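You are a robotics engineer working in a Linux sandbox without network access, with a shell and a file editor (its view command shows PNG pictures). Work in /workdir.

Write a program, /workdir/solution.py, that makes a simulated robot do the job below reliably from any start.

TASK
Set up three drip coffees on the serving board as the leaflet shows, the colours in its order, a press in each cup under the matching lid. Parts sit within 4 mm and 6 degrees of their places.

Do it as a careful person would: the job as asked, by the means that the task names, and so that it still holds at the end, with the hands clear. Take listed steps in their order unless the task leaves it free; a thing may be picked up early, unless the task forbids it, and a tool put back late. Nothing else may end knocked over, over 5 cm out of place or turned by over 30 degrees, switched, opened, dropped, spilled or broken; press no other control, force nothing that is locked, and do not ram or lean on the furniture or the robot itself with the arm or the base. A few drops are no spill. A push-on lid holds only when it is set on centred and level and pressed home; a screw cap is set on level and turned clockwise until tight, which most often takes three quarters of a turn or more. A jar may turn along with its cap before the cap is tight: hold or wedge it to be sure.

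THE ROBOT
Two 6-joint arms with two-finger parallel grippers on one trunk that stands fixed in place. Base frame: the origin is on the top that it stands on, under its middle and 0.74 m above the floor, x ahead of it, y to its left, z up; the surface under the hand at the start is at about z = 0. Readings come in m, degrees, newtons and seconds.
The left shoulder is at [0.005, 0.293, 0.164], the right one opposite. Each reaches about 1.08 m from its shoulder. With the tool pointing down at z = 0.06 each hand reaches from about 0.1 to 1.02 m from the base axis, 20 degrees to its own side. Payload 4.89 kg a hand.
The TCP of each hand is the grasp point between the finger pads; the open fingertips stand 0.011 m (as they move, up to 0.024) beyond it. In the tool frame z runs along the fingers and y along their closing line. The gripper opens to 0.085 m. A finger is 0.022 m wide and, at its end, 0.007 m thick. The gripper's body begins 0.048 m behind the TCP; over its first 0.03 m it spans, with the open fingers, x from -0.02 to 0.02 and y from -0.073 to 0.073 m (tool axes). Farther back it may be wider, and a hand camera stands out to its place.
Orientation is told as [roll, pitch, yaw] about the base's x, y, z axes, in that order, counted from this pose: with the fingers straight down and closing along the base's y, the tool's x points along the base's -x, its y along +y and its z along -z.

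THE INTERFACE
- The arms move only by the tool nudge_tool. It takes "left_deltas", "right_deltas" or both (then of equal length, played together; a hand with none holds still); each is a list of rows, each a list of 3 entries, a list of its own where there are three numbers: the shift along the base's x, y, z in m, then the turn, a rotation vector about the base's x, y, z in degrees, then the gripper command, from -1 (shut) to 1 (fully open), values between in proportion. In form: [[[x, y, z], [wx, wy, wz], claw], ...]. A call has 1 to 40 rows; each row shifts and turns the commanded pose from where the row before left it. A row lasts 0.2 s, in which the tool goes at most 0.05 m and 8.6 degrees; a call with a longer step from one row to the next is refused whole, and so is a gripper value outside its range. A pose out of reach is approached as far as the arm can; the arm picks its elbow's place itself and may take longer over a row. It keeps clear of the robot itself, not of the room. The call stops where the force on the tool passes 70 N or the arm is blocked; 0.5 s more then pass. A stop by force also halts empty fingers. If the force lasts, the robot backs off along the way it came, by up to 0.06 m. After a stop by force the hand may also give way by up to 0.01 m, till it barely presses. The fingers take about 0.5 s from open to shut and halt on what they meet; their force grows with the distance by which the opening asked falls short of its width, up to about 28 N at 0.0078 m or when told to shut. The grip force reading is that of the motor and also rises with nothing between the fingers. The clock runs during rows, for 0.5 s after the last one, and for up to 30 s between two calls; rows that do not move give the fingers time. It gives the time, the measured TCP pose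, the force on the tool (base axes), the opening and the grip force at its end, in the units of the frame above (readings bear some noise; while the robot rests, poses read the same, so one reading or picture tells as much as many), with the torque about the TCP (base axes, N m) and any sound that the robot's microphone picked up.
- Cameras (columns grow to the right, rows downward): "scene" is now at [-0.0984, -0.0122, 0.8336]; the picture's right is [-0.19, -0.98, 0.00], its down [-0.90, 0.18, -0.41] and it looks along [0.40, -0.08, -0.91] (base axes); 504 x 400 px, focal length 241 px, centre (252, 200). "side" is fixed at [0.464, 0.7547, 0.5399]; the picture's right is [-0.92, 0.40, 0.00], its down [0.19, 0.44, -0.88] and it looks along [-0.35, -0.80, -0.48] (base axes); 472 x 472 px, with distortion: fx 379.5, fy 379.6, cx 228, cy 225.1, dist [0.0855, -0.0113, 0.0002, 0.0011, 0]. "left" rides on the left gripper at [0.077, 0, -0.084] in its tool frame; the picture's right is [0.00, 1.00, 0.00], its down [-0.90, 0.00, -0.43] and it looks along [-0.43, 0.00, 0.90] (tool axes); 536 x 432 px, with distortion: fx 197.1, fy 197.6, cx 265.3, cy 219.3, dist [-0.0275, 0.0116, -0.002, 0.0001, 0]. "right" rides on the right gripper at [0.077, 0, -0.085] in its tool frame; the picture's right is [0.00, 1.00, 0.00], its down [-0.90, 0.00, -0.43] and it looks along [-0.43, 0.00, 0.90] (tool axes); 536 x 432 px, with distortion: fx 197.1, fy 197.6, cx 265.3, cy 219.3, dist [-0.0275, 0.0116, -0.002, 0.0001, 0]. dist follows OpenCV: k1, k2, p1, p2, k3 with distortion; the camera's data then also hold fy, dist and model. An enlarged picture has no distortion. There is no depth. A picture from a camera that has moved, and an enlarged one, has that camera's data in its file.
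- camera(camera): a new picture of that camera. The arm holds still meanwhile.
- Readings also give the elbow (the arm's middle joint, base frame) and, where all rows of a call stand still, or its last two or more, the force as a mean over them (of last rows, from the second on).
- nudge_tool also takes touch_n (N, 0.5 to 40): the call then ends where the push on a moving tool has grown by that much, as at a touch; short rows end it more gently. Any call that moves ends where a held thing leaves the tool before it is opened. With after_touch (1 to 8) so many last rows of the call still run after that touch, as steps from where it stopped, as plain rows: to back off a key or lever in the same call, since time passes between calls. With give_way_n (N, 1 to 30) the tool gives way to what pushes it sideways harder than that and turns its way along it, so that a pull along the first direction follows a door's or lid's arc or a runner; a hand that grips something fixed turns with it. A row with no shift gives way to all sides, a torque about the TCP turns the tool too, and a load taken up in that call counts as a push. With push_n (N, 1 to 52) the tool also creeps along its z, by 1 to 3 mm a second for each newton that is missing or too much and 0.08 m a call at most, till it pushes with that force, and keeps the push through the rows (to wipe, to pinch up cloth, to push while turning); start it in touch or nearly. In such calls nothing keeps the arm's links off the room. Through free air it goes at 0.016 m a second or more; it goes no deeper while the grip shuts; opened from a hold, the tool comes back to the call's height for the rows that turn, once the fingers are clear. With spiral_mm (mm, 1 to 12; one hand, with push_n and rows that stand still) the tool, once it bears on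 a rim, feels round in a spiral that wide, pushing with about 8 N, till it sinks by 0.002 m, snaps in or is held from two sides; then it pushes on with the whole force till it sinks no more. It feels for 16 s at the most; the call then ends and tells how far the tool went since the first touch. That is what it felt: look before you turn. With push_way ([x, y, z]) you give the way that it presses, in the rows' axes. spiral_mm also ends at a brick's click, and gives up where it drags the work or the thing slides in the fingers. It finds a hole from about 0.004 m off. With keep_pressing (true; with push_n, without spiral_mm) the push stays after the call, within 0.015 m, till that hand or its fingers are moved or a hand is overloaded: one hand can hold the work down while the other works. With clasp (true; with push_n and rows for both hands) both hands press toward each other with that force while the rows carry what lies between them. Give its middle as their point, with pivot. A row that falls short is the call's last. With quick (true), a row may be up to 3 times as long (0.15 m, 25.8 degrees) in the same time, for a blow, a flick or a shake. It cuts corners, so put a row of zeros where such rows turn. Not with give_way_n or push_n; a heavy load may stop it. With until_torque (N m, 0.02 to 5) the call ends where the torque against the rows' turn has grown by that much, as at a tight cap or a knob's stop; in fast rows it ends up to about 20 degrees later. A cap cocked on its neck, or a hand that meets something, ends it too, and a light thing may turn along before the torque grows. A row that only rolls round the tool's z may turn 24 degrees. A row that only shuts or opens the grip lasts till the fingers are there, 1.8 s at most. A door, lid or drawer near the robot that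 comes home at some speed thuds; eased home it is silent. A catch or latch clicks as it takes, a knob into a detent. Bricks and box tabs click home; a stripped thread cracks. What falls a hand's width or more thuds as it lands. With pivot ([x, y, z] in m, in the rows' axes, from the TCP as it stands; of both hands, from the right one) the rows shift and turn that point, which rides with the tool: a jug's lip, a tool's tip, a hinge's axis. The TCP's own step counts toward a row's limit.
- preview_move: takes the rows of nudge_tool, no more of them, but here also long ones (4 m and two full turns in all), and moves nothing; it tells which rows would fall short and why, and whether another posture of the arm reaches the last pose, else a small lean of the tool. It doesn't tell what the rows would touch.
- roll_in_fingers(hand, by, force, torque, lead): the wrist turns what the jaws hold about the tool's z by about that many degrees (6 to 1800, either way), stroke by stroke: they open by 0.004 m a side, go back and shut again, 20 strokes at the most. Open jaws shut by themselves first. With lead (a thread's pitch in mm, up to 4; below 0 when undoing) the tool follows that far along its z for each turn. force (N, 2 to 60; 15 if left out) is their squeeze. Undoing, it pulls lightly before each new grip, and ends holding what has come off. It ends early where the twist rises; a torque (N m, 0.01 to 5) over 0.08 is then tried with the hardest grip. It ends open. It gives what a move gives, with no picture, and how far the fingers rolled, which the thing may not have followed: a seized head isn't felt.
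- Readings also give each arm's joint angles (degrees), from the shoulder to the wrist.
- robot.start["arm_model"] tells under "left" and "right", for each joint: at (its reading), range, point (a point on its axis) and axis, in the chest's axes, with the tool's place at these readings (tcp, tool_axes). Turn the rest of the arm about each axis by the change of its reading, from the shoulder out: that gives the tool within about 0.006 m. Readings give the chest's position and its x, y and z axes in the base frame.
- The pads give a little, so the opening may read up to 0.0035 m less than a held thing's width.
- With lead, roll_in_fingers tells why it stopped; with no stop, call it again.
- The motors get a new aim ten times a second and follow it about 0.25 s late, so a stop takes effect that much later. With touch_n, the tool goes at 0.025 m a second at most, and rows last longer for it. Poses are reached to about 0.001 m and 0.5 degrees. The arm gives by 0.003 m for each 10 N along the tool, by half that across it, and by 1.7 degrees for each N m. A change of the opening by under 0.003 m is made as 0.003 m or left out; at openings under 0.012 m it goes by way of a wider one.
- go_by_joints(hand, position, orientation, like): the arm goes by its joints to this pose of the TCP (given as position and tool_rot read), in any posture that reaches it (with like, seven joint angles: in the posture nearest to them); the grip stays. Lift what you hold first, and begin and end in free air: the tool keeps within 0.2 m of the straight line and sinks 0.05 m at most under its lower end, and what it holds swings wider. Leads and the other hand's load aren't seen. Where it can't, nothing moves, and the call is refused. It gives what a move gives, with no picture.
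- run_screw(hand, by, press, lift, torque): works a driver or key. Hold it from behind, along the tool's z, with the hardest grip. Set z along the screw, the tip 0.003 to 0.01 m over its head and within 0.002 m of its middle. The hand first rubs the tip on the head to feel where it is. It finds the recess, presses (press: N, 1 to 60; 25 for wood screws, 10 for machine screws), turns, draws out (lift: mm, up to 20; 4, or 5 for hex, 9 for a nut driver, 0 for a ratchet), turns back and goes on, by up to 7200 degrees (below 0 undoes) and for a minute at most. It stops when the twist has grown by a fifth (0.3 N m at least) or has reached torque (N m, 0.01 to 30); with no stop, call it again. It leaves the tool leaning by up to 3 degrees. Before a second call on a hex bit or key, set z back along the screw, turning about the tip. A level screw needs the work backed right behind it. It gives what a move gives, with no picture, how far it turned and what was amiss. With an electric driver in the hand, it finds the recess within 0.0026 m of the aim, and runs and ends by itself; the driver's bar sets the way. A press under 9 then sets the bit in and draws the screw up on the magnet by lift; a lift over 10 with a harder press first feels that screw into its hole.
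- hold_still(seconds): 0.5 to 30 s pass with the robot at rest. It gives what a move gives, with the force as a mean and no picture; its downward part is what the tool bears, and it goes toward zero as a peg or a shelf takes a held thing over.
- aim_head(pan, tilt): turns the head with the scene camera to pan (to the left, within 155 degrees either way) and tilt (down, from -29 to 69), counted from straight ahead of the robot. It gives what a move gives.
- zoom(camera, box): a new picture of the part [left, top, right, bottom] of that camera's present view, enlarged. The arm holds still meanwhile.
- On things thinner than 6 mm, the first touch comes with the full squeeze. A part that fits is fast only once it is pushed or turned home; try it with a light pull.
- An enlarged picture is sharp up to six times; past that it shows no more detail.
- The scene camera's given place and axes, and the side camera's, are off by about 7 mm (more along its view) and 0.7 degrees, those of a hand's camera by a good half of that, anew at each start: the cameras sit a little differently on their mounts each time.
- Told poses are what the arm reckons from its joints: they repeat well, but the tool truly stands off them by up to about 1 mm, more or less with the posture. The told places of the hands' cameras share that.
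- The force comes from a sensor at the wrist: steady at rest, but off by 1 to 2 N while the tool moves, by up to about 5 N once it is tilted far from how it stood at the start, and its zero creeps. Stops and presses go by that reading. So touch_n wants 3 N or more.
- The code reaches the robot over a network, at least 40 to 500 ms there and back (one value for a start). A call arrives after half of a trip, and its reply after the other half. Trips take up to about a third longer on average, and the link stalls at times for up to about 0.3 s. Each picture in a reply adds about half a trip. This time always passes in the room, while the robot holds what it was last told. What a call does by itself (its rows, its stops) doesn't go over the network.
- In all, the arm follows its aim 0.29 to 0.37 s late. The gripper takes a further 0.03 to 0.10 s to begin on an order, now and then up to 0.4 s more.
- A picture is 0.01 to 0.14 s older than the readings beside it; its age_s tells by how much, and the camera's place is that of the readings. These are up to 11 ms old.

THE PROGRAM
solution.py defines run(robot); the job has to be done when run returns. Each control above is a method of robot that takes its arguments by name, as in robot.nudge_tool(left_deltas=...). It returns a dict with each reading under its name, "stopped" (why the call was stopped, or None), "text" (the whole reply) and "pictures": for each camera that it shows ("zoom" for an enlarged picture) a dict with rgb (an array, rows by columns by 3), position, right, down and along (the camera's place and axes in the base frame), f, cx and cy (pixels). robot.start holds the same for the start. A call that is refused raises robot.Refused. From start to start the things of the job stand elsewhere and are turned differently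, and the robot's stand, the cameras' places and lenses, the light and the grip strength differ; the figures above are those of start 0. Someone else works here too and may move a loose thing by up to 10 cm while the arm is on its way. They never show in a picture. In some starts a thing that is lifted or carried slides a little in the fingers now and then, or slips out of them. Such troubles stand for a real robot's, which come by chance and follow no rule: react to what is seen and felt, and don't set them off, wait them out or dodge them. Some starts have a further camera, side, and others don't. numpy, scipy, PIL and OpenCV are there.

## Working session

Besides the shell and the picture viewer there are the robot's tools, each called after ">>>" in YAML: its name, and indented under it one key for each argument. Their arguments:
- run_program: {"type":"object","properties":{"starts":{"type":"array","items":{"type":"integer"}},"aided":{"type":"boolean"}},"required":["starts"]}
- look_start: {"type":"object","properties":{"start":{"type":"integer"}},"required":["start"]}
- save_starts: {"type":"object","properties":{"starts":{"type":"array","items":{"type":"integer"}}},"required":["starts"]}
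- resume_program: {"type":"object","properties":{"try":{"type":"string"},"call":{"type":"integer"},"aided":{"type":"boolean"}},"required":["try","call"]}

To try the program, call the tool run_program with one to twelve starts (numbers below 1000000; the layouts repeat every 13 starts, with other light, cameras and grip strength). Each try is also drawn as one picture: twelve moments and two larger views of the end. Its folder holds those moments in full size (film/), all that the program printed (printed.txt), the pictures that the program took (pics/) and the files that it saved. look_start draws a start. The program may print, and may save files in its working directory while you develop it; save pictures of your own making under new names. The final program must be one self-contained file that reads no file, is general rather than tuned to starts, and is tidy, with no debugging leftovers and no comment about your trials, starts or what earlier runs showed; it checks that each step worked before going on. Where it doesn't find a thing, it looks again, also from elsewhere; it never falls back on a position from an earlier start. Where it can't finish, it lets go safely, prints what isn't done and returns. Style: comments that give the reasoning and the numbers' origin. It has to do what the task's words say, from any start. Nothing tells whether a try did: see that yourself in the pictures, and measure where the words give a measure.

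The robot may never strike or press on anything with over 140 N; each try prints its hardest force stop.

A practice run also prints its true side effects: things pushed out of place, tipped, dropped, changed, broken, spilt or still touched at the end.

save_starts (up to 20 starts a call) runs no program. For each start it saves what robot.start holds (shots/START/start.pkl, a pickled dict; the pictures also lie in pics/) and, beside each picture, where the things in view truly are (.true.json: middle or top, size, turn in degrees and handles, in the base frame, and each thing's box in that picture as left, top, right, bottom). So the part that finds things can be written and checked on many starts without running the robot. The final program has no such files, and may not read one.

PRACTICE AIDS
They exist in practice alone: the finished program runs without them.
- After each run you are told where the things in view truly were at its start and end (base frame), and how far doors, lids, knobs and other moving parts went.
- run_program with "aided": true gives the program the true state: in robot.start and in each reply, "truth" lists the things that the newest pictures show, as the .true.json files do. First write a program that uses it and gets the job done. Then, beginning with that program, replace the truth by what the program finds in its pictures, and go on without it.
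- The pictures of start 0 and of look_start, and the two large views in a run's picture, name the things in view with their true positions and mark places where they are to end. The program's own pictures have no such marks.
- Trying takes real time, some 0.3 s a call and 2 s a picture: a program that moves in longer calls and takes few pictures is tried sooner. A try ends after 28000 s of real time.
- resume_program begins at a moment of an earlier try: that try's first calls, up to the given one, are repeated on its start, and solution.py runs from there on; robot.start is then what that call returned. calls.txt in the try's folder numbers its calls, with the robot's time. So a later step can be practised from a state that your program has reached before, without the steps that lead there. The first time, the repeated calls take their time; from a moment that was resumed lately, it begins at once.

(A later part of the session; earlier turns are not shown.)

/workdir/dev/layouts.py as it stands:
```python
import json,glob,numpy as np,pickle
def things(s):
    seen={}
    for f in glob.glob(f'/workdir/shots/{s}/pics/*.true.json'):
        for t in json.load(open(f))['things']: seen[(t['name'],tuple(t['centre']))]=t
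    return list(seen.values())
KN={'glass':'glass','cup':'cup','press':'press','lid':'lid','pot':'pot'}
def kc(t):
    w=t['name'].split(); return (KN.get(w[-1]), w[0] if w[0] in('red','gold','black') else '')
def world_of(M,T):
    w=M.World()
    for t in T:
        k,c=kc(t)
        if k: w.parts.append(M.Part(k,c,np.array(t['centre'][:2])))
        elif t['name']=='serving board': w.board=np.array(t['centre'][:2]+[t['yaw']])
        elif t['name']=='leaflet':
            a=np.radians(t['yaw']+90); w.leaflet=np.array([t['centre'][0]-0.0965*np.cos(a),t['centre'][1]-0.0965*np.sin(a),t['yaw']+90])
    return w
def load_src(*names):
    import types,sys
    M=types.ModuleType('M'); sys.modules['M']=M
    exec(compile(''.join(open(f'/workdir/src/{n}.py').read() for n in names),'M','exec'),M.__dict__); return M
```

```bash
cd /workdir && cat src/e_hand.py src/f_fit.py
```

```text
# ---------------------------------------------------------------------------------------------
# Moving a hand
# ---------------------------------------------------------------------------------------------

ROW_SHIFT, ROW_TURN, MOST_ROWS = 0.042, 8.0, 40     # a little under what a row and a call may hold
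TOUCH_N = 4.0                                       # the force reads up to 2 N off while moving


class Setback(Exception):
    """A step did not go as planned; the job looks at the table again and makes a new plan."""


class Hand:
    """One arm's moves. Rows count from the commanded pose, so that pose is kept track of as aim."""

    def __init__(self, robot, side):
        self.robot, self.side = robot, side
        self.reply = robot.start
        self.aim = self.pose()
        self.opening = FULL_OPENING
        self.load = None      # the part that is held
        self.grip = None      # its pose in the tool frame
        self.parked_at = None

    def pose(self):
        axes = Rotation.from_euler("xyz", self.reply[f"{self.side}_tool_rot"], degrees=True).as_matrix()
        return np.array(self.reply[f"{self.side}_position"]), axes @ FINGERS_DOWN

    @property
    def width(self):
        return self.reply[f"{self.side}_grip_width"]

    @property
    def empty(self):
        """Whether the fingers have reached the opening that they were asked for."""
        return self.width < self.opening + 0.002

    def holds(self, part):
        """Whether the opening is the part's width, give or take what the pads yield."""
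        return abs(self.width - part.spec.width) < 0.0045

    def load_pose(self):
        tcp, axes = self.pose()
        return tcp + axes @ self.grip[0], axes @ self.grip[1]

    def note_load_pose(self, pose):
        tcp, axes = self.pose()
        self.grip = axes.T @ (pose[0] - tcp), axes.T @ pose[1]

    def pose_for_load(self, foot, yaw):
        """The tool's pose that stands the load upright with its foot at a place."""
        axes = turn("z", yaw) @ self.grip[1].T
        return foot - axes @ self.grip[0], axes

    def row(self, shift=(0, 0, 0), swing=(0, 0, 0)):
        return [[float(v) for v in shift], [float(v) for v in swing], 2 * self.opening / FULL_OPENING - 1]

    def rows(self, legs, step):
        """Rows along the legs. Each leg starts and ends slowly, so that no corner is cut."""
        rows = []
        for tcp, axes in legs:
            swings = Rotation.from_matrix(axes[1:] @ axes[:-1].transpose(0, 2, 1)).as_rotvec()
            effort = np.maximum(np.linalg.norm(np.diff(tcp, axis=0), axis=1) / step,
                                np.degrees(np.linalg.norm(swings, axis=1)) / ROW_TURN)
            done = np.concatenate([[0], np.cumsum(effort + 1e-9)])
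            if done[-1] < 1e-3:
                continue
            count = int(np.ceil(done[-1])) + (2 if done[-1] > 1 else 0)
            pace = np.minimum(1.0, (np.minimum(np.arange(count), np.arange(count)[::-1]) + 0.8) / 2.3)
            while done[-1] * pace.max() > pace.sum():
                pace = np.insert(pace, len(pace) // 2, pace.max())
            at = np.interp(np.concatenate([[0], np.cumsum(pace)]) / pace.sum() * done[-1], done, np.arange(len(done)))
            i = np.minimum(at.astype(int), len(swings) - 1)
            part = (at - i)[:, None]
            points = tcp[i] + part * (tcp[i + 1] - tcp[i])
            turns = Rotation.from_rotvec(part * swings[i]) * Rotation.from_matrix(axes[i])
            rows += [self.row(points[k + 1] - points[k], (turns[k + 1] * turns[k].inv()).as_rotvec(degrees=True))
                     for k in range(len(pace))]
        return rows

    def send(self, rows, **options):
        """Plays the rows; tells why they were stopped, or None."""
        for first in range(0, len(rows), MOST_ROWS):
            self.reply = self.robot.nudge_tool(**{f"{self.side}_deltas": rows[first:first + MOST_ROWS]}, **options)
            if self.reply["stopped"] or "as far as the arm can" in self.reply["text"]:
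                self.aim = self.pose()
                return self.reply["stopped"] or "out of reach"
        return None

    def can_follow(self, legs):
        """Whether the robot itself finds every pose of the legs within reach."""
        rows = self.rows(legs, ROW_SHIFT)
        merge = -(-len(rows) // MOST_ROWS)      # a preview takes longer rows, but no more of them
        merged = []
        for first in range(0, len(rows), max(merge, 1)):
            swing = Rotation.identity()
            for row in rows[first:first + merge]:
                swing = Rotation.from_rotvec(row[1], degrees=True) * swing
            merged.append(self.row(np.sum([r[0] for r in rows[first:first + merge]], 0), swing.as_rotvec(degrees=True)))
        return not merged or "short" not in self.robot.preview_move(**{f"{self.side}_deltas": merged})["text"]

    def follow(self, legs, step=ROW_SHIFT):
        self.parked_at = None
        stopped = self.send(self.rows(legs, step) + [self.row()])
        if stopped:
            raise Setback(f"the {self.side} hand was stopped: {stopped}")
        self.aim = legs[-1][0][-1], legs[-1][1][-1]
        if np.linalg.norm(self.pose()[0] - self.aim[0]) > 0.006:
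            self.aim = self.pose()
            raise Setback(f"the {self.side} hand did not get where it was sent")

    def go(self, tcp, axes=None, step=ROW_SHIFT):
        self.follow([straight(self.aim, (tcp, self.aim[1] if axes is None else axes))], step)

    def settle(self, within=0.0005):
        """Takes out what the joints' play has left. The play then acts the other way, hence 0.7."""
        for _ in range(3):
            tcp, axes = self.pose()
            miss = self.aim[0] - tcp
            swing = Rotation.from_matrix(self.aim[1] @ axes.T).as_rotvec(degrees=True)
            if np.linalg.norm(miss[:2]) < within and abs(miss[2]) < 0.001 and np.linalg.norm(swing) < 0.6:
                return
            if self.send([self.row(0.7 * miss, 0.5 * swing), self.row()]):
                raise Setback(f"the {self.side} hand was stopped while settling")

    def lower(self, depth, step):
        """Goes straight down until it touches something; tells whether it did."""
        count = max(int(np.ceil(depth / step)), 1)
        goal = self.aim[0] - depth * UP, self.aim[1]
        stopped = self.send([self.row((0, 0, -depth / count))] * count, touch_n=TOUCH_N)
        if not stopped:
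            # Close to a joint's end the arm may fall short without saying so.
            self.aim = goal if np.linalg.norm(self.pose()[0] - goal[0]) < 0.003 else self.pose()
        elif "force" not in stopped:
            raise Setback(f"the {self.side} hand was stopped: {stopped}")
        return bool(stopped)

    def set_opening(self, opening):
        self.opening = opening
        self.send([self.row()])



# ---------------------------------------------------------------------------------------------
# Fitting a known shape's outline to the edges in a picture
# ---------------------------------------------------------------------------------------------

EDGE_CONTRAST = 0.02      # a step of this size in tone counts half; the grain stays well under it


class Picture:
    """An enlarged picture, which has no distortion. mount corrects the camera's told place."""

    def __init__(self, data, mount, error_per_metre, robot_balls):
        self.data, self.rgb, self.error_per_metre = data, data["rgb"], error_per_metre
        self.place(mount)
        # The robot hides what is behind it, save for the balls that stand for the camera itself.
        apart = np.linalg.norm(robot_balls[:, :3] - self.position, axis=1)
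        self.blockers = robot_balls[apart > robot_balls[:, 3] + 0.02]

    @cached_property
    def tone(self):
        """The root evens out edges on black parts and edges on bright ones."""
        return cv2.GaussianBlur(np.sqrt(self.rgb.astype(np.float32) / 255), (0, 0), 0.8)

    def place(self, mount):
        told = Rotation.from_matrix(np.column_stack([self.data[k] for k in ("right", "down", "along")]))
        self.position, self.axes = moved((np.array(self.data["position"]), told.as_matrix()), mount)

    def project(self, points):
        seen = (points - self.position) @ self.axes
        return [self.data["cx"], self.data["cy"]] + self.data["f"] * seen[..., :2] / np.maximum(seen[..., 2:], 1e-3)

    def sample(self, pixels, image=None):
        flat = pixels.reshape(-1, pixels.shape[-2], 2).astype(np.float32)
        values = cv2.remap(self.tone if image is None else image, flat, None, cv2.INTER_LINEAR,
                           borderMode=cv2.BORDER_REPLICATE)
        return values.reshape(pixels.shape[:-1] + (-1,))

    def pixel_size(self, point):
        return np.linalg.norm(point - self.position) / self.data["f"]

    def doubt(self, point):
        """How far off a place on the table may be: the camera's own error grows with the distance."""
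        return self.error_per_metre * np.linalg.norm(point - self.position)

    def in_frame(self, points):
        pixels = self.project(points)
        return ((pixels > 3) & (pixels < np.array(self.rgb.shape[1::-1]) - 4)).all(axis=-1)

    def looks_down_on(self, points):
        """In the frame, and seen at no more than 60 degrees from straight above."""
        return self.in_frame(points) & (unit(self.position - points)[..., 2] > 0.5)

    def shows(self, points):
        """Which points are in the frame and not behind the robot."""
        rays = points - self.position
        length = np.linalg.norm(rays, axis=1, keepdims=True)
        centres = self.blockers[:, :3] - self.position
        along = np.clip(rays / length @ centres.T, 0, length)
        miss_squared = (centres ** 2).sum(1) - 2 * along * (rays / length @ centres.T) + along ** 2
        return self.in_frame(points) & (miss_squared > self.blockers[:, 3] ** 2).all(axis=1)


def moved(pose, change):
    """A pose (origin, axes) after a shift and a turn (in radians), both along its own axes."""
    return pose[0] + pose[1] @ change[:3], pose[1] @ Rotation.from_rotvec(change[3:]).as_matrix()


def upright(origin, yaw=0.0):
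    return np.array(origin, float), turn("z", yaw)


def placed(pose, points):
    return pose[0] + points @ pose[1].T


def seen_from(pose, points):
    """Points of the base frame in the pose's own frame."""
    return (points - pose[0]) @ pose[1]


def circle(radius, z, count=48):
    """Points of a level circle and the tangents there, as rows (x, y, z, dx, dy, dz)."""
    angle = (np.arange(count) + 0.5) * 2 * np.pi / count
    c, s, one = np.cos(angle), np.sin(angle), np.ones(count)
    return np.column_stack([radius * c, radius * s, z * one, -s, c, 0 * one])


def cylinder(foot, radius, height):
    """Points round the foot and the top of an upright cylinder."""
    return foot + np.vstack([circle(radius, z, 16)[:, :3] for z in (0.0, height)])


def line(start, end, count):
    start, end = np.array(start, float), np.array(end, float)
    t = (np.arange(count)[:, None] + 0.5) / count
    return np.column_stack([start + t * (end - start), np.tile(unit(end - start), (count, 1))])


class Edges:
    """How much of an edge there is across an outline, at each of its points and up to reach pixels off."""

    def __init__(self, picture, pose, outline, reach):
        self.picture, self.points = picture, outline[:, :3]
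        self.pixels = picture.project(placed(pose, self.points))
        along = unit(picture.project(placed(pose, self.points + 1e-4 * outline[:, 3:6])) - self.pixels)
        self.normals = along[:, ::-1] * [1, -1]
        reach = int(np.ceil(2 * reach))
        self.offsets = np.arange(-reach, reach + 1) / 2
        spots = self.pixels[:, None] + (np.arange(-reach - 6, reach + 7) / 2)[:, None] * self.normals[:, None]
        before, on, after = (picture.sample(spots + step * along[:, None]) for step in (-1.5, 0, 1.5))
        tone = (before + on + after) / 3
        across = np.linalg.norm(tone[:, 4:] - tone[:, :-4], axis=2)
        lengthwise = np.linalg.norm(after - before, axis=2)[:, 2:-2] * 2 / 3
        # An edge runs along the outline and is a peak across it; a shadow's slow fade is none.
        self.contrast = np.maximum(across - lengthwise, 0)[:, 4:-4]
        self.slope = across[:, 3:-3]
        self.peaks = (across[:, 4:-4] >= across[:, 3:-5]) & (across[:, 4:-4] > across[:, 5:-3])
        self.strength = self.peaks * self.contrast ** 2 / (self.contrast ** 2 + EDGE_CONTRAST ** 2)

    def rates(self, pose):
        """Pixels across the outline per unit of each of the six changes of the pose."""
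        moves = [self.picture.project(placed(moved(pose, 1e-5 * e), self.points)) - self.pixels for e in np.eye(6)]
        return (np.array(moves) * self.normals).sum(axis=2).T / 1e-5

    def nearest(self, width):
        """For each point, the offset of the best edge within about width pixels, and its weight."""
        merit = self.strength * np.exp(-0.5 * (self.offsets / width) ** 2)
        rows, best = np.arange(len(merit)), merit.argmax(axis=1)
        low, top, high = (self.slope[rows, best + k] for k in range(3))
        fraction = np.clip(0.5 * (low - high) / np.minimum(low - 2 * top + high, -1e-6), -0.5, 0.5)
        return self.offsets[best] + fraction / 2, merit[rows, best]


@dataclass
class Fit:
    pose: tuple
    support: float        # the share of the visible outline that lies on an edge
    share_seen: float     # the share of the outline that neither the frame nor the robot cuts off
    edges: Edges = None

    @property
    def xy(self):
        return self.pose[0][:2]


def fit_outline(picture, outline_at, pose, spans, hidden=None):
    """Moves a shape until its outline lies on the picture's edges.

    outline_at gives the outline as seen from a point in the shape's frame. spans are how far each of
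    the pose's six changes is searched, 0 where it is known. hidden tells which points are covered.
    """
    spans = np.array(spans, float)
    free = spans > 0

    def edges_at(pose, reach):
        outline = outline_at(seen_from(pose, picture.position))
        points = placed(pose, outline[:, :3])
        seen = picture.shows(points)
        share = seen.mean()
        if hidden is not None:
            seen &= ~hidden(points)
        return (Edges(picture, pose, outline[seen], reach) if seen.sum() >= 15 else None), share

    # A search on ever finer grids cannot be caught by a near, wrong edge as a descent could.
    start, window = pose, spans
    per_axis = {1: 41, 2: 31, 3: 15}.get(free.sum(), 7)
    while True:
        edges, share = edges_at(pose, 1)
        if edges is None:
            return Fit(pose, 0.0, share)
        rates = edges.rates(pose)
        swing = np.percentile(np.abs(rates) * window, 90, axis=0)
        edges, _ = edges_at(pose, min(np.linalg.norm(swing), 70) + 2)
        step = 2 * swing.max() / (per_axis - 1)
        ticks = [np.linspace(-w, w, 2 * int(np.ceil(s / step - 0.01)) + 1) if w else [0.0] for w, s in zip(window, swing)]
        changes = np.array(list(itertools.product(*ticks)))
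        slack = max(0.5 * step, 0.7)
        blunt = ndimage.grey_dilation(edges.strength, structure=-0.5 * (np.arange(-40, 41)[None] / 2 / slack) ** 2 * 0.5)
        columns = np.clip(np.rint(2 * changes @ rates.T).astype(int) + len(edges.offsets) // 2, 0, len(edges.offsets) - 1)
        pose = moved(pose, changes[blunt[np.arange(len(rates)), columns].sum(axis=1).argmax()])
        if step < 1.5:
            break
        window = np.minimum(window, window * 1.5 * step / np.maximum(swing, 1e-9))

    for width in (1.5, 1.0, 1.0, 0.8):
        edges, share = edges_at(pose, 3)
        if edges is None:
            return Fit(pose, 0.0, share)
        offsets, weights = edges.nearest(width)
        rates = edges.rates(pose)[:, free]
        gone = np.concatenate([seen_from(start, pose[0]), Rotation.from_matrix(start[1].T @ pose[1]).as_rotvec()])
        pull = 1.0 / spans[free] ** 2       # toward the start, for what the outline does not tell
        change = np.zeros(6)
        change[free] = np.linalg.solve(rates.T * weights @ rates + np.diag(pull),
                                       rates.T * weights @ offsets - pull * gone[free])
        pose = moved(pose, change)
    edges, share = edges_at(pose, 3)
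    return Fit(pose, 0.0, share) if edges is None else Fit(pose, edges.nearest(1.0)[1].mean(), share, edges)
```

```bash
cd /workdir && cat src/g_board.py src/g_shapes.py src/h_find.py src/i_camera.py
```

```text
def slab_outline(eye):
    """The slab's edge against the table."""
    pieces = []
    for axis, sign in itertools.product((0, 1), (-1, 1)):
        start, end = np.array(BOARD_HALF + (SLAB_Z,)), np.array(BOARD_HALF + (SLAB_Z,))
        start[axis] = end[axis] = sign * BOARD_HALF[axis]
        start[1 - axis] *= -1
        if sign * eye[axis] > BOARD_HALF[axis]:      # this side's face shows, so its foot meets the table
            start[2] = end[2] = 0.0
        pieces.append(line(start, end, (20, 60)[axis]))
    return np.vstack(pieces)


def board_outline(eye):
    rings = [circle(radius, RING_Z, 40) + [along, 0, 0, 0, 0, 0] for along, *radii in RINGS for radius in radii]
    return np.vstack([slab_outline(eye)] + rings)


def fit_board(picture, board, within, world):
    start = upright(at_height(board, 0), board[2])
    return fit_outline(picture, board_outline, start, (within, within, 0, 0, 0, within / 0.25), world.cover(picture))


def flat_place(pose):
    return np.array([*pose[0][:2], np.degrees(np.arctan2(pose[1][1, 0], pose[1][0, 0]))])


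def fit_mount(pictures, board, world):
    """A hand camera's mounting error and the board's place, from views of the board from several sides.

    Gives also the worst view's support. Each view is first fitted by itself, to find the right edges;
    there the camera's error shows as a shift of the board, in height too.
    """
    poses, guess = [], np.concatenate([np.zeros(6), board])
    for picture in pictures:
        pose = fit_board(picture, board, 0.025, world).pose
        poses.append(fit_outline(picture, board_outline, pose, (0.02, 0.02, 0.02, 0, 0, 0), world.cover(picture)).pose)
    usual_error = np.array([0.004] * 3 + [0.007] * 3)       # as the robot's description gives it

    def board_pose(values):
        return upright(at_height(values[6:8], 0), values[8])

    for width in (3.0, 3.0, 2.0, 2.0, 1.5, 1.0, 1.0, 0.8):
        matches = []
        for picture, pose in zip(pictures, poses):
            outline = board_outline(seen_from(pose, picture.position))
            points = placed(pose, outline[:, :3])
            edges = Edges(picture, pose, outline[picture.shows(points) & ~world.covers(points, picture.position)], 7)
            matches.append((edges, *edges.nearest(width)))

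        def misses(values):
            rows = [values[:6] / usual_error]
            for edges, offsets, weights in matches:
                edges.picture.place(values[:6])
                shift = edges.picture.project(placed(board_pose(values), edges.points)) - edges.pixels
                rows.append(((shift * edges.normals).sum(axis=1) - offsets) * np.sqrt(weights))
            return np.concatenate(rows)

        guess = least_squares(misses, guess, x_scale=[*usual_error, 0.004, 0.004, 1.0], loss="soft_l1").x
        misses(guess)
        poses = [board_pose(guess)] * len(pictures)
    return guess[:6], guess[6:], min(weights.mean() for _, _, weights in matches)


class Shape:
    """A round part as the camera sees it. The numbers are (radius, height) in mm.

    solid is the section of what is opaque; circles are its sharp edges; walls are the stretches of
    the section whose flanks show against the background. The circles in telling are the ones that
    it is searched by, and those in face are where its colour is read. Those in underside show only
    when it has fallen over.
    """
    CELL = 0.00025

    def __init__(self, solid, circles, walls, telling, face, underside=()):
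        self.circles, self.walls = np.array(circles) / 1000, np.array(walls).reshape(-1, 2, 2) / 1000
        self.telling, self.underside = self.circles[:telling], np.array(underside) / 1000
        self.face = np.vstack([circle(r / 1000, z / 1000, 40 if z < 60 else 12)[:, :3] for r, z in face])
        section = np.array(solid) / 1000
        self.radius, self.top = section.max(axis=0)
        cells = np.zeros((int(self.top / self.CELL) + 3, int(self.radius / self.CELL) + 3), np.uint8)
        cv2.fillPoly(cells, [np.rint(section / self.CELL).astype(np.int32)], 1)
        self.cells = cv2.erode(cells, np.ones((3, 3))) > 0      # so that an edge does not hide itself

    def hides(self, points, eye):
        """Which points the part covers for an eye; both are given in the part's frame."""
        rays = unit(eye - points)
        nearest = -(points * rays).sum(axis=1, keepdims=True) + rays[:, 2:] * self.top / 2
        reach = np.hypot(self.radius, self.top / 2)
        spots = points[:, None] + np.maximum(nearest + np.arange(-reach, reach, 0.001), 0.001)[..., None] * rays[:, None]
        rows = np.rint(spots[..., 2] / self.CELL).astype(int)
        columns = np.rint(np.hypot(spots[..., 0], spots[..., 1]) / self.CELL).astype(int)
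        inside = self.cells[np.clip(rows, -1, len(self.cells) - 1), np.minimum(columns, self.cells.shape[1] - 1)]
        return inside.any(axis=1)

    def outline(self, eye, more_circles=()):
        pieces = [circle(radius, z, int(10 + 1500 * radius)) for radius, z in (*self.circles, *more_circles)]
        bearing, distance = np.arctan2(eye[1], eye[0]), max(np.hypot(eye[0], eye[1]), 1e-6)
        for (r0, z0), (r1, z1) in self.walls:
            # A cone's flanks are where its radius at the eye's height is tangent to the line of sight.
            cosine = (r0 + (r1 - r0) * (eye[2] - z0) / (z1 - z0)) / distance
            for angle in (bearing + np.array([-1, 1]) * np.arccos(cosine) if abs(cosine) < 0.9 else ()):
                c, s = np.cos(angle), np.sin(angle)
                count = int(2 + 300 * (z1 - z0) * distance / np.linalg.norm(eye))
                pieces.append(line((r0 * c, r0 * s, z0), (r1 * c, r1 * s, z1), count))
        outline = np.vstack(pieces)
        return outline[~self.hides(outline[:, :3], eye)]


SHAPES = {
    # Of a glass, only the milk in it is opaque.
    "glass": Shape(solid=((0, 10.2), (21.7, 10.2), (24.6, 26.2), (0, 26.2)),
                   circles=((24.6, 26.2), (29.1, 78), (26.5, 78)),
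                   walls=(((26.5, 3), (29.1, 78)),),
                   telling=1, face=((9, 26.5), (15, 26.5), (20, 26.5)), underside=((21.7, 10.2), (25.2, 0))),
    "cup": Shape(solid=((0, 0), (24.5, 0), (24.5, 7), (40, 7), (41.1, 10.3), (39.3, 8), (29, 8), (29, 62), (30, 62),
                        (30, 64), (27.6, 64), (27.6, 25), (0, 25)),
                 circles=((41.1, 10.3), (29.9, 64), (27.6, 64)),
                 walls=(((29.3, 12), (29.3, 60)),),
                 telling=2, face=((33, 9), (36, 9), (28.8, 64.2)), underside=((24.5, 0), (40, 7))),
    "press": Shape(solid=((0, 0), (25.5, 0), (25.5, 4), (3, 3), (3, 28), (6, 28), (6, 46), (0, 46)),
                   circles=((25.5, 4), (5.5, 46)),
                   walls=(((3, 4), (3, 28)), ((6, 28), (6, 45))),
                   telling=1, face=((10, 4), (15, 4), (20, 4)), underside=((25.5, 0), (6, 28))),
    "lid": Shape(solid=((0, 0), (26, 0), (26, 7), (31.5, 8), (31.5, 9.5), (20, 19), (7, 21), (7.2, 36), (0, 36)),
                 circles=((31.5, 9.3), (7.2, 35.5)),
                 walls=(((7.1, 22), (7.2, 35)),),
                 telling=1, face=((15, 21), (23, 17), (27, 14))),
    "pot": Shape(solid=((0, 0), (22.6, 0), (23, 16), (26, 25), (26, 44), (21, 50), (5, 53), (5, 61), (0, 61)),
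                 circles=((26, 43.7), (5, 60.8), (22.6, 0.4), (26.1, 40), (26.1, 34.2)),      # the last two: its band
                 walls=(((23, 2), (23, 16)), ((26, 25), (26, 44))),
                 telling=1, face=((10, 53), (15, 52), (20, 51))),
}


def fallen_outline(kind):
    """The outline of a part on its side, in a frame at its foot with x toward its top end."""
    spec, shape = FALLEN[kind], SHAPES[kind]
    axes = turn("y", 90 + spec.droop)
    pose = spec.axis_z * UP - spec.hold * axes[:, 2], axes

    def outline(eye):
        rows = shape.outline(seen_from(pose, eye), shape.underside)
        return np.hstack([placed(pose, rows[:, :3]), rows[:, 3:] @ axes.T])

    return outline


# ---------------------------------------------------------------------------------------------
# Finding things without a guess of where they are
# ---------------------------------------------------------------------------------------------

TABLE_AREA = ((-0.08, 0.68), (-0.78, 0.78))     # its extent in x and y, as far as the hands can work on it


class TableView:
    """A picture redrawn as from straight above, where level circles are true circles."""

    def __init__(self, picture, cell):
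        self.picture, self.cell = picture, cell
        coarse = np.stack(np.meshgrid(*(np.arange(*span, 0.02) for span in TABLE_AREA), [0.02], indexing="ij"), -1)
        seen = coarse[self.picture.looks_down_on(coarse)][:, :2]
        low, high = (seen.min(0) - 0.03, seen.max(0) + 0.03) if len(seen) else (np.zeros(2), np.full(2, 0.1))
        self.xy = np.stack(np.meshgrid(*map(np.arange, low, high, (cell, cell)), indexing="ij"), -1)

    def directions(self, z):
        """Edge directions in the level at z, as the cosine and sine of twice their normal's angle.

        Doubling the angle makes it the same whichever side of the edge is the brighter one.
        """
        points = np.dstack([self.xy, np.full(self.xy.shape[:2], z)])
        sharpness = self.cell / self.picture.pixel_size(points[self.picture.looks_down_on(points)].mean(axis=0))
        tone = cv2.GaussianBlur(self.picture.tone, (0, 0), max(0.4 * sharpness, 0.3))
        dx, dy = np.gradient(self.picture.sample(self.picture.project(points), tone), axis=(0, 1))
        xx, yy, xy = (cv2.GaussianBlur((a * b).sum(axis=2), (0, 0), 0.7) for a, b in ((dx, dx), (dy, dy), (dx, dy)))
        scale = self.picture.looks_down_on(points) / (xx + yy + (EDGE_CONTRAST / 2) ** 2)
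        return (xx - yy) * scale, 2 * xy * scale

    def match(self, directions, outline):
        """For each place of an outline, how well the edges run along it: from -1 to 1."""
        cells = np.rint(outline[:, :2] / self.cell).astype(int)
        half = np.abs(cells).max(axis=0)
        tx, ty = outline[:, 3], outline[:, 4]
        total = 0
        for field_, weights in zip(directions, (ty * ty - tx * tx, -2 * tx * ty)):
            kernel = np.zeros(2 * half + 1, np.float32)
            np.add.at(kernel, tuple((cells + half).T), weights / len(outline))
            total = total + cv2.filter2D(field_.astype(np.float32), -1, kernel, borderType=cv2.BORDER_CONSTANT)
        return total


def colour_of(picture, kind, pose):
    """A part's colour ("" for the kinds that have one), or None if no part of the kind looks so.

    The face is compared with the table round it, so that light and colour cast drop out. The limits
    lie between the ranges that the kinds take up in sample pictures from all three cameras.
    """
    shape, eye = SHAPES[kind], seen_from(pose, picture.position)

    def log_colours(points):
        points = placed(pose, points[~shape.hides(points, eye)])
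        points = points[picture.shows(points)]
        return np.log(picture.sample(picture.project(points)[None], picture.rgb)[0] + 4.0) if len(points) > 9 else None

    face = log_colours(shape.face)
    around = log_colours(np.vstack([circle(r, -pose[0][2])[:, :3] for r in (0.05, 0.065, 0.08)]))
    if face is None or around is None:
        return None
    table_like = around[:, 2] - around[:, 0] + 0.3 * around[:, 1]       # bluish and bright
    red, green, blue = np.median(face, axis=0) - np.median(around[table_like >= np.percentile(table_like, 60)], axis=0)
    warmth, redness = red - blue, red - green
    looks = {("glass", ""): green > -0.05 and 0.27 < warmth < 0.8,
             ("press", ""): -0.6 < green < 0.7 and -0.05 < warmth < 0.65,
             ("pot", ""): green > 0.12 and 0.05 < warmth < 0.32}
    for painted in ("cup", "lid"):
        looks[painted, "black"] = green < -0.7 and warmth < 0.7 and redness < 0.45
        looks[painted, "red"] = redness > 0.75 and warmth > 0.8
        looks[painted, "gold"] = green > -0.8 and warmth > 0.65 and 0.12 < redness < 0.7
    return next((colour for (k, colour), fits in looks.items() if k == kind and fits), None)


# Least support for a find, and a head start where two kinds fit in one spot: a cup's mouth also
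# passes for a lid, and milk or the pot's top for a press, far better than the other way round.
LEAST_SUPPORT = {"cup": 0.5, "glass": 0.42, "pot": 0.42, "lid": 0.5, "press": 0.5}
HEAD_START = {"cup": 0.25, "glass": 0.2, "pot": 0.2, "lid": 0.0, "press": 0.0}


def find_parts(picture, world):
    """The loose parts that stand upright in clear view."""
    view = TableView(picture, 0.0015)
    seen = World([p for p in world.parts if p.ring is not None], world.board, world.leaflet)

    def is_free(kind, xy):
        face = SHAPES[kind].face + at_height(xy, 0)
        return seen.clearing([xy])[0] > 0.005 and seen.covers(face, picture.position).mean() < 0.4

    fits = []
    for kind, shape in SHAPES.items():
        match = np.mean([view.match(view.directions(z), circle(r, z, 120)) for r, z in shape.telling], axis=0)
        peaks = (match == ndimage.maximum_filter(match, 15)) & (match > (0.3 if kind == "cup" else 0.45))
        for xy in view.xy[peaks][np.argsort(-match[peaks])[:15]]:
            if is_free(kind, xy):
                start = upright(at_height(xy, 0))
                fit = fit_outline(picture, shape.outline, start, (0.008, 0.008, 0, 0, 0, 0), seen.cover(picture))
                colour = colour_of(picture, kind, fit.pose)
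                if fit.support > LEAST_SUPPORT[kind] and fit.share_seen > 0.35 and colour is not None:
                    fits.append((fit.support + HEAD_START[kind], kind, colour, fit))
    found = []
    for _, kind, colour, fit in sorted(fits, key=lambda entry: -entry[0]):
        if is_free(kind, fit.xy):
            # A part that is half cut off is not sure enough to count, but it does take up its spot.
            seen.parts.append(Part(kind, colour, fit.xy, doubt=picture.doubt(fit.pose[0])))
            if fit.share_seen > 0.7:
                found.append(seen.parts[-1])
    return found


def find_fallen(picture, world, kind):
    """The best fit of a part on its side, at the spots with edges that no known thing accounts for; or None."""
    view, spec = TableView(picture, 0.003), FALLEN[kind]

    def in_the_open(spots):
        """Whether the line of sight to each spot passes clear of every known thing."""
        points = np.pad(spots, ((0, 0), (0, 1)), constant_values=spec.axis_z)
        ray = points[:, None] + np.arange(-0.02, 0.2, 0.02)[:, None] * unit(picture.position - points)[:, None]
        gaps = np.min(list(world.distances(*np.moveaxis(ray, 2, 0), ())), axis=(0, 2))
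        return (gaps > 0.005) & picture.shows(points) & picture.looks_down_on(points)

    cosine, sine = np.array(view.directions(spec.axis_z)) * in_the_open(view.xy.reshape(-1, 2)).reshape(view.xy.shape[:2])
    # Edges that run every way within a part's radius; a single straight one, like the table's, cancels out.
    every_way, *one_way = (cv2.GaussianBlur(grid, (0, 0), 7) for grid in (np.hypot(cosine, sine), cosine, sine))
    clutter = every_way - np.hypot(*one_way)
    peaks = (clutter == ndimage.maximum_filter(clutter, 15)) & (clutter > 0.05)
    to_hold = np.array([spec.hold - 0.025, 0, 0, 0, 0, 0])      # the edges crowd some 25 mm up a part's axis
    fits = [fit_outline(picture, fallen_outline(kind), moved(upright(at_height(xy, 0), yaw), to_hold),
                        (0.025, 0.025, 0, 0, 0, 0.27))
            for xy in view.xy[peaks][np.argsort(-clutter[peaks])[:3]] for yaw in range(0, 360, 30)]
    fits = [fit for fit in fits if fit.share_seen > 0.7 and in_the_open(fit.xy[None])]
    return max(fits, key=lambda fit: fit.support, default=None)


def find_board(picture):
    """The place of the board's slab, or None. Which end has the small ring is still open."""
    view = TableView(picture, 0.003)
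    directions, slab = view.directions(SLAB_Z), slab_outline(np.zeros(3))
    best, place = 0.45, None
    for yaw in np.arange(0.0, 180.0, 2.0):
        match = view.match(directions, (slab.reshape(-1, 3) @ turn("z", yaw).T).reshape(-1, 6))
        if match.max() > best:
            best, place = match.max(), np.append(view.xy.reshape(-1, 2)[match.argmax()], yaw)
    return place


def on_leaflet(across, up):
    """Points of the leaflet's face in its own frame, from shares of its width and its height."""
    across, up = np.broadcast_arrays(across, up)
    return np.stack([up * LEAFLET_DEPTH, (1 - 2 * across) * LEAFLET_HALF_WIDTH, up * LEAFLET_TOP], axis=-1)


def find_leaflet(picture):
    """The leaflet's place, or None. It stands behind the parts and faces the robot."""
    corners = on_leaflet([0.0, 0.0, 1.0, 1.0], [0.0, 1.0, 1.0, 0.0])
    outline = np.vstack([line(corners[k - 1], corners[k], 50) for k in range(4)])
    fits = [fit_outline(picture, lambda _eye: outline, upright((x, y, 0)), (0.06, 0.08, 0, 0, 0, 0.25))
            for x in (0.46, 0.55, 0.64) for y in np.arange(-0.36, 0.37, 0.12)]
    fits.sort(key=lambda fit: -fit.support * fit.share_seen)
    # The head camera's own error shows as a tilt and a height, so those are left free at the end.
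    fits = [fit_outline(picture, lambda _eye: outline, fit.pose, (0.02, 0.02, 0.015, 0, 0, 0.06)) for fit in fits[:4]]
    best = max(fits, key=lambda fit: fit.support * fit.share_seen)
    return best.pose if best.support * best.share_seen > 0.5 else None


def read_order(picture, leaflet):
    """The colours at the large rings, from the leaflet's drawing of the set from above; or None.

    That drawing is the only solid dark strip on the sheet. It shows the board to scale, and its white
    disc, the sugar pot, tells which end has the small ring.
    """
    across, up = np.meshgrid(np.linspace(0, 1, 840), np.linspace(1, 0, 610))      # 0.5 mm a cell
    sheet = picture.sample(picture.project(placed(leaflet, on_leaflet(across, up))), picture.rgb).astype(float)
    sheet /= np.median(sheet, axis=(0, 1))                                        # the paper becomes 1, 1, 1
    blots, _ = ndimage.label(ndimage.binary_opening(ndimage.binary_fill_holes(sheet[..., 2] < 0.6), np.ones((7, 7))))
    for label, box in enumerate(ndimage.find_objects(blots), 1):
        strip = sheet[box]
        height, length = strip.shape[:2]
        if length < 100 or not 2.8 < length / height < 4.4 or (blots[box] == label).mean() < 0.8:
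            continue
        for drawn in (strip, strip[:, ::-1]):
            inks = []
            for along, *_ in RINGS:
                spots = np.rint((circle(0.015, 0)[:, :2] + [along, 0] + BOARD_HALF) / BOARD_HALF / 2 * [length, height])
                red, green, blue = np.median(drawn[spots[:, 1].astype(int), spots[:, 0].astype(int)], axis=0)
                inks.append("white" if blue > 0.6 else "black" if red < 0.42 else "red" if green < 0.6 * red else "gold")
            if inks[3] == "white" and sorted(inks[:3]) == sorted(COLOURS):
                return inks[:3]
    return None


# ---------------------------------------------------------------------------------------------
# Taking pictures
# ---------------------------------------------------------------------------------------------

class Camera:
    """One of the robot's cameras. It takes enlarged pictures only, as those have no distortion."""

    def __init__(self, robot, name, robot_balls, hand=None):
        self.robot, self.name, self.robot_balls, self.hand = robot, name, robot_balls, hand
        self.lens = robot.start["pictures"][name]
        self.lens_carrier = hand.pose() if hand else None      # the tool's pose that goes with that
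        self.mount, self.error_per_metre = np.zeros(6), 0.02   # 7 mm and 0.7 degrees, seen from 0.9 m

    def aim(self, pan, tilt):
        """Turns the head."""
        self.robot.aim_head(pan=pan, tilt=tilt)
        self.lens = self.robot.camera(camera=self.name)["pictures"][self.name]

    def picture(self, data):
        return Picture(data, self.mount, self.error_per_metre, self.robot_balls())

    def outlook(self):
        """The geometry of the present view, without taking a picture."""
        data = dict(self.lens)
        if self.hand:
            tcp, axes = self.hand.pose()
            swing = axes @ self.lens_carrier[1].T
            data["position"] = tcp + swing @ (data["position"] - self.lens_carrier[0])
            data.update({way: swing @ data[way] for way in ("right", "down", "along")})
        return self.picture(data)

    def zoom(self, points=None):
        """A picture that takes in the points, or else the whole view."""
        size = np.array(self.lens["rgb"].shape[1::-1])
        pixels = np.array([[0, 0], size]) if points is None else self.outlook().project(points)
        low = np.clip(pixels.min(axis=0), 0, size - 40)
        high = np.clip(pixels.max(axis=0), low + 40, size)
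        return self.picture(self.robot.zoom(camera=self.name, box=[int(v) for v in (*low, *high)])["pictures"]["zoom"])
```

```bash
cd /workdir && cat dev/topple.py dev/standup.py dev/build.sh; cat dev/t_fall.py; ls; ls runs | tail -30
```

```text
# ---- development only: lay parts on their sides, to practise standing them up
def _topple(job,part,rng):
    global LEANS
    keep=LEANS; LEANS=((36.0,36.0),(46.0,46.0))
    try:
        spots=job.planner.free_spots(part); rng.shuffle(spots)
        for spot in spots[:12]:
            plan=job.best_plan(part,Part(part.kind,part.colour,spot))
            if not plan: continue
            hand=job.hands[plan.side]
            other=job.planner.shapes[job.other(hand).side].body(*job.planner.parked(job.other(hand).side,plan.park),FULL_OPENING).balls()
            ax=tool_axes(YAWS,-42.0); z=0.052
            ok=np.min([job.planner.room(plan.side,np.tile(at_height(spot,z+r),(len(YAWS),1)),ax,0.08,other,[part]) for r in (0,0.05,0.1,0.2)],0)>0.002
            if ok.any(): break
        else: return False
    finally: LEANS=keep
    job.busy=plan.side; job.plan=plan
    if not job.try_park(job.other(hand),plan.park): job.park_both(); job.try_park(job.other(hand),plan.park)
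    if not job.take(hand,plan): return False
    for i in rng.permutation(np.flatnonzero(ok)):
        if job.try_travel(hand,at_height(spot,0.25),ax[i]): break
    else: raise Setback('no topple way')
    hand.go(at_height(spot,0.09)); hand.lower(0.09-z,0.005)
    hand.load=None; hand.set_opening(0.085); hand.go(hand.aim[0]+0.15*UP)
    job.world.parts.remove(part); job.world.parts+= [Part('glass','',spot+d) for d in ([0,0],[.04,0],[-.04,0],[0,.04],[0,-.04])]
    job.plan=None; _say('TOPPLED',part.name,spot,YAWS[i]); return True
def _prepare(job,names,seed):
    rng=np.random.default_rng(seed); job.survey(); real=list(job.world.parts); done=[]
    for kind in names:
        for part in rng.permutation([p for p in real if p.kind==kind]):
            try:
                if part in job.world.parts and _topple(job,part,rng): done.append(job.world.parts[-5].xy); break
            except Setback:
                job.get_clear(); break
    return done
def _run(robot):
    job=Job(robot); seed=int(abs(robot.start['left_position'][0])*1e4)
    for kind in ('glass','cup','press','pot'):
        try:
            if not _prepare(job,(kind,),seed): continue
        except Setback: continue
        for k in range(3):
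            try:
                job.get_clear(); job.survey(); n=0
                while any(p.lying is not None for p in job.world.parts) and n<6: n+=1; job.carry_out(job.next_plan())
                print(kind,'tries',k,'moves',n,'missing',dict(job.world.missing())); break
            except Setback as e: print(kind,e)
    job.get_clear(); job.park_both(); job.head.zoom()
#!/bin/bash
cd /workdir; cat src/[a-z]_*.py > solution.py; [ "$1" = dev ] && cat dev/wrap.py >> solution.py; python -c "import ast;ast.parse(open('solution.py').read())"; wc -l solution.py
import sys,time; sys.path.insert(0,'/workdir/dev')
from data import *
from layouts import world_of,things
from multiprocessing import Pool
M=load_src(*ALLM)
def scene(run,Z):
    T={}
    for c in Z:
        for t in truth(c): T[(t['name'],tuple(np.round(t['centre'],2)))]=t
    return list(T.values())
def one(a):
    run,n,kind=a
    Z=bytag(run,'look_for_parts'); last=max(c['n'] for c in bytag(run,'close_look')); Z=[c for c in Z if c['n']>last]
    T=scene(run,Z); assert len([t for t in T if kc(t)[0]])>=12,len(T); c=[c for c in calls(run) if c['n']==n][0]
    tgt=[t for t in T if kc(t)[0]==kind and t['tilt']>45][0]
    W=world_of(M,[t for t in T if t is not tgt and not(kc(t)[0] and t['tilt']>45)])
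    W.leaflet=world_of(M,things(int(run.split('start')[1]))).leaflet
    for t in T:
        if kc(t)[0] and t['tilt']>45 and t is not tgt: W.parts.append(M.Part('cup','',np.array(t['centre'][:2])))
    P=picture(M,run,c,mounts(run)); ctr=np.array(tgt['centre'])
    vis=bool(P.shows(M.cylinder(ctr*[1,1,0],0.04,0.06)).mean()>0.9 and P.looks_down_on(ctr))
    t0=time.time(); f=M.find_fallen(P,W,kind); dt=time.time()-t0
    if f is None: return run,n,P.cam,kind,vis,0,9,0,dt,None
    sp=M.FALLEN[kind]; mid=M.placed(f.pose,np.array([(M.KINDS[kind].height/2-sp.hold)*np.cos(np.radians(sp.droop)),0,0]))
    err=np.linalg.norm(mid[:2]-ctr[:2]); im=None
    if f.edges is not None:
        im=draw(P,f.edges,scale=2); u,v=(P.project(M.at_height(mid,0.03))*2).astype(int); r=int(0.07/P.pixel_size(mid)*2)
        im=cv2.resize(cv2.getRectSubPix(im,(2*r,2*r),(float(u),float(v))),(200,200),interpolation=cv2.INTER_AREA)
    return run,n,P.cam,kind,vis,f.support,err,M.flat_place(f.pose)[2],dt,im
if __name__=='__main__':
    jobs=[]
    for run in sys.argv[1].split(','):
        run='runs/'+run
        last=max(c['n'] for c in bytag(run,'close_look'))
        Z=bytag(run,'close_look')+[c for c in bytag(run,'look_for_parts') if c['n']>last]
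        jobs+=[(run,c['n'],k) for k in sys.argv[2].split(',') for c in Z]
    with Pool(2) as p: R=p.map(one,jobs,4)
    pickle.dump(R,open('/workdir/dev/fall.pkl','wb'))
    for run,kind in dict.fromkeys((r[0],r[3]) for r in R):
        Q=[r for r in R if r[0]==run and r[3]==kind]
        print(run[5:],kind,'time',round(sum(r[8] for r in Q)),'TRUE',' '.join(f'{r[2][0]}{r[5]:.2f}/{r[6]*1000:.0f}/{r[7]:.0f}' for r in Q if r[6]<0.03),
              '| missed',sum(r[4] and r[6]>=0.03 for r in Q),'| FALSE',[round(float(x),2) for x in sorted((r[5] for r in Q if r[6]>=0.03),reverse=True)[:3]])
    show([r[9] for r in R if r[6]<0.03][:40]+[r[9] for r in sorted(R,key=lambda r:-r[5]) if r[6]>=0.03][:8],8)
dev
pics
runs
shots
solution.py
src
start0
view
019_start1
019_start10
019_start12
019_start4
019_start7
020_start14
020_start15
020_start16
020_start17
020_start21
020_start22
021_start18
021_start19
021_start20
021_start23
021_start24
021_start25
022_start1300
022_start1301
022_start1302
022_start1303
022_start1304
022_start1308
023_start10
023_start3
023_start7
024_start1
024_start10
024_start3
024_start7
```

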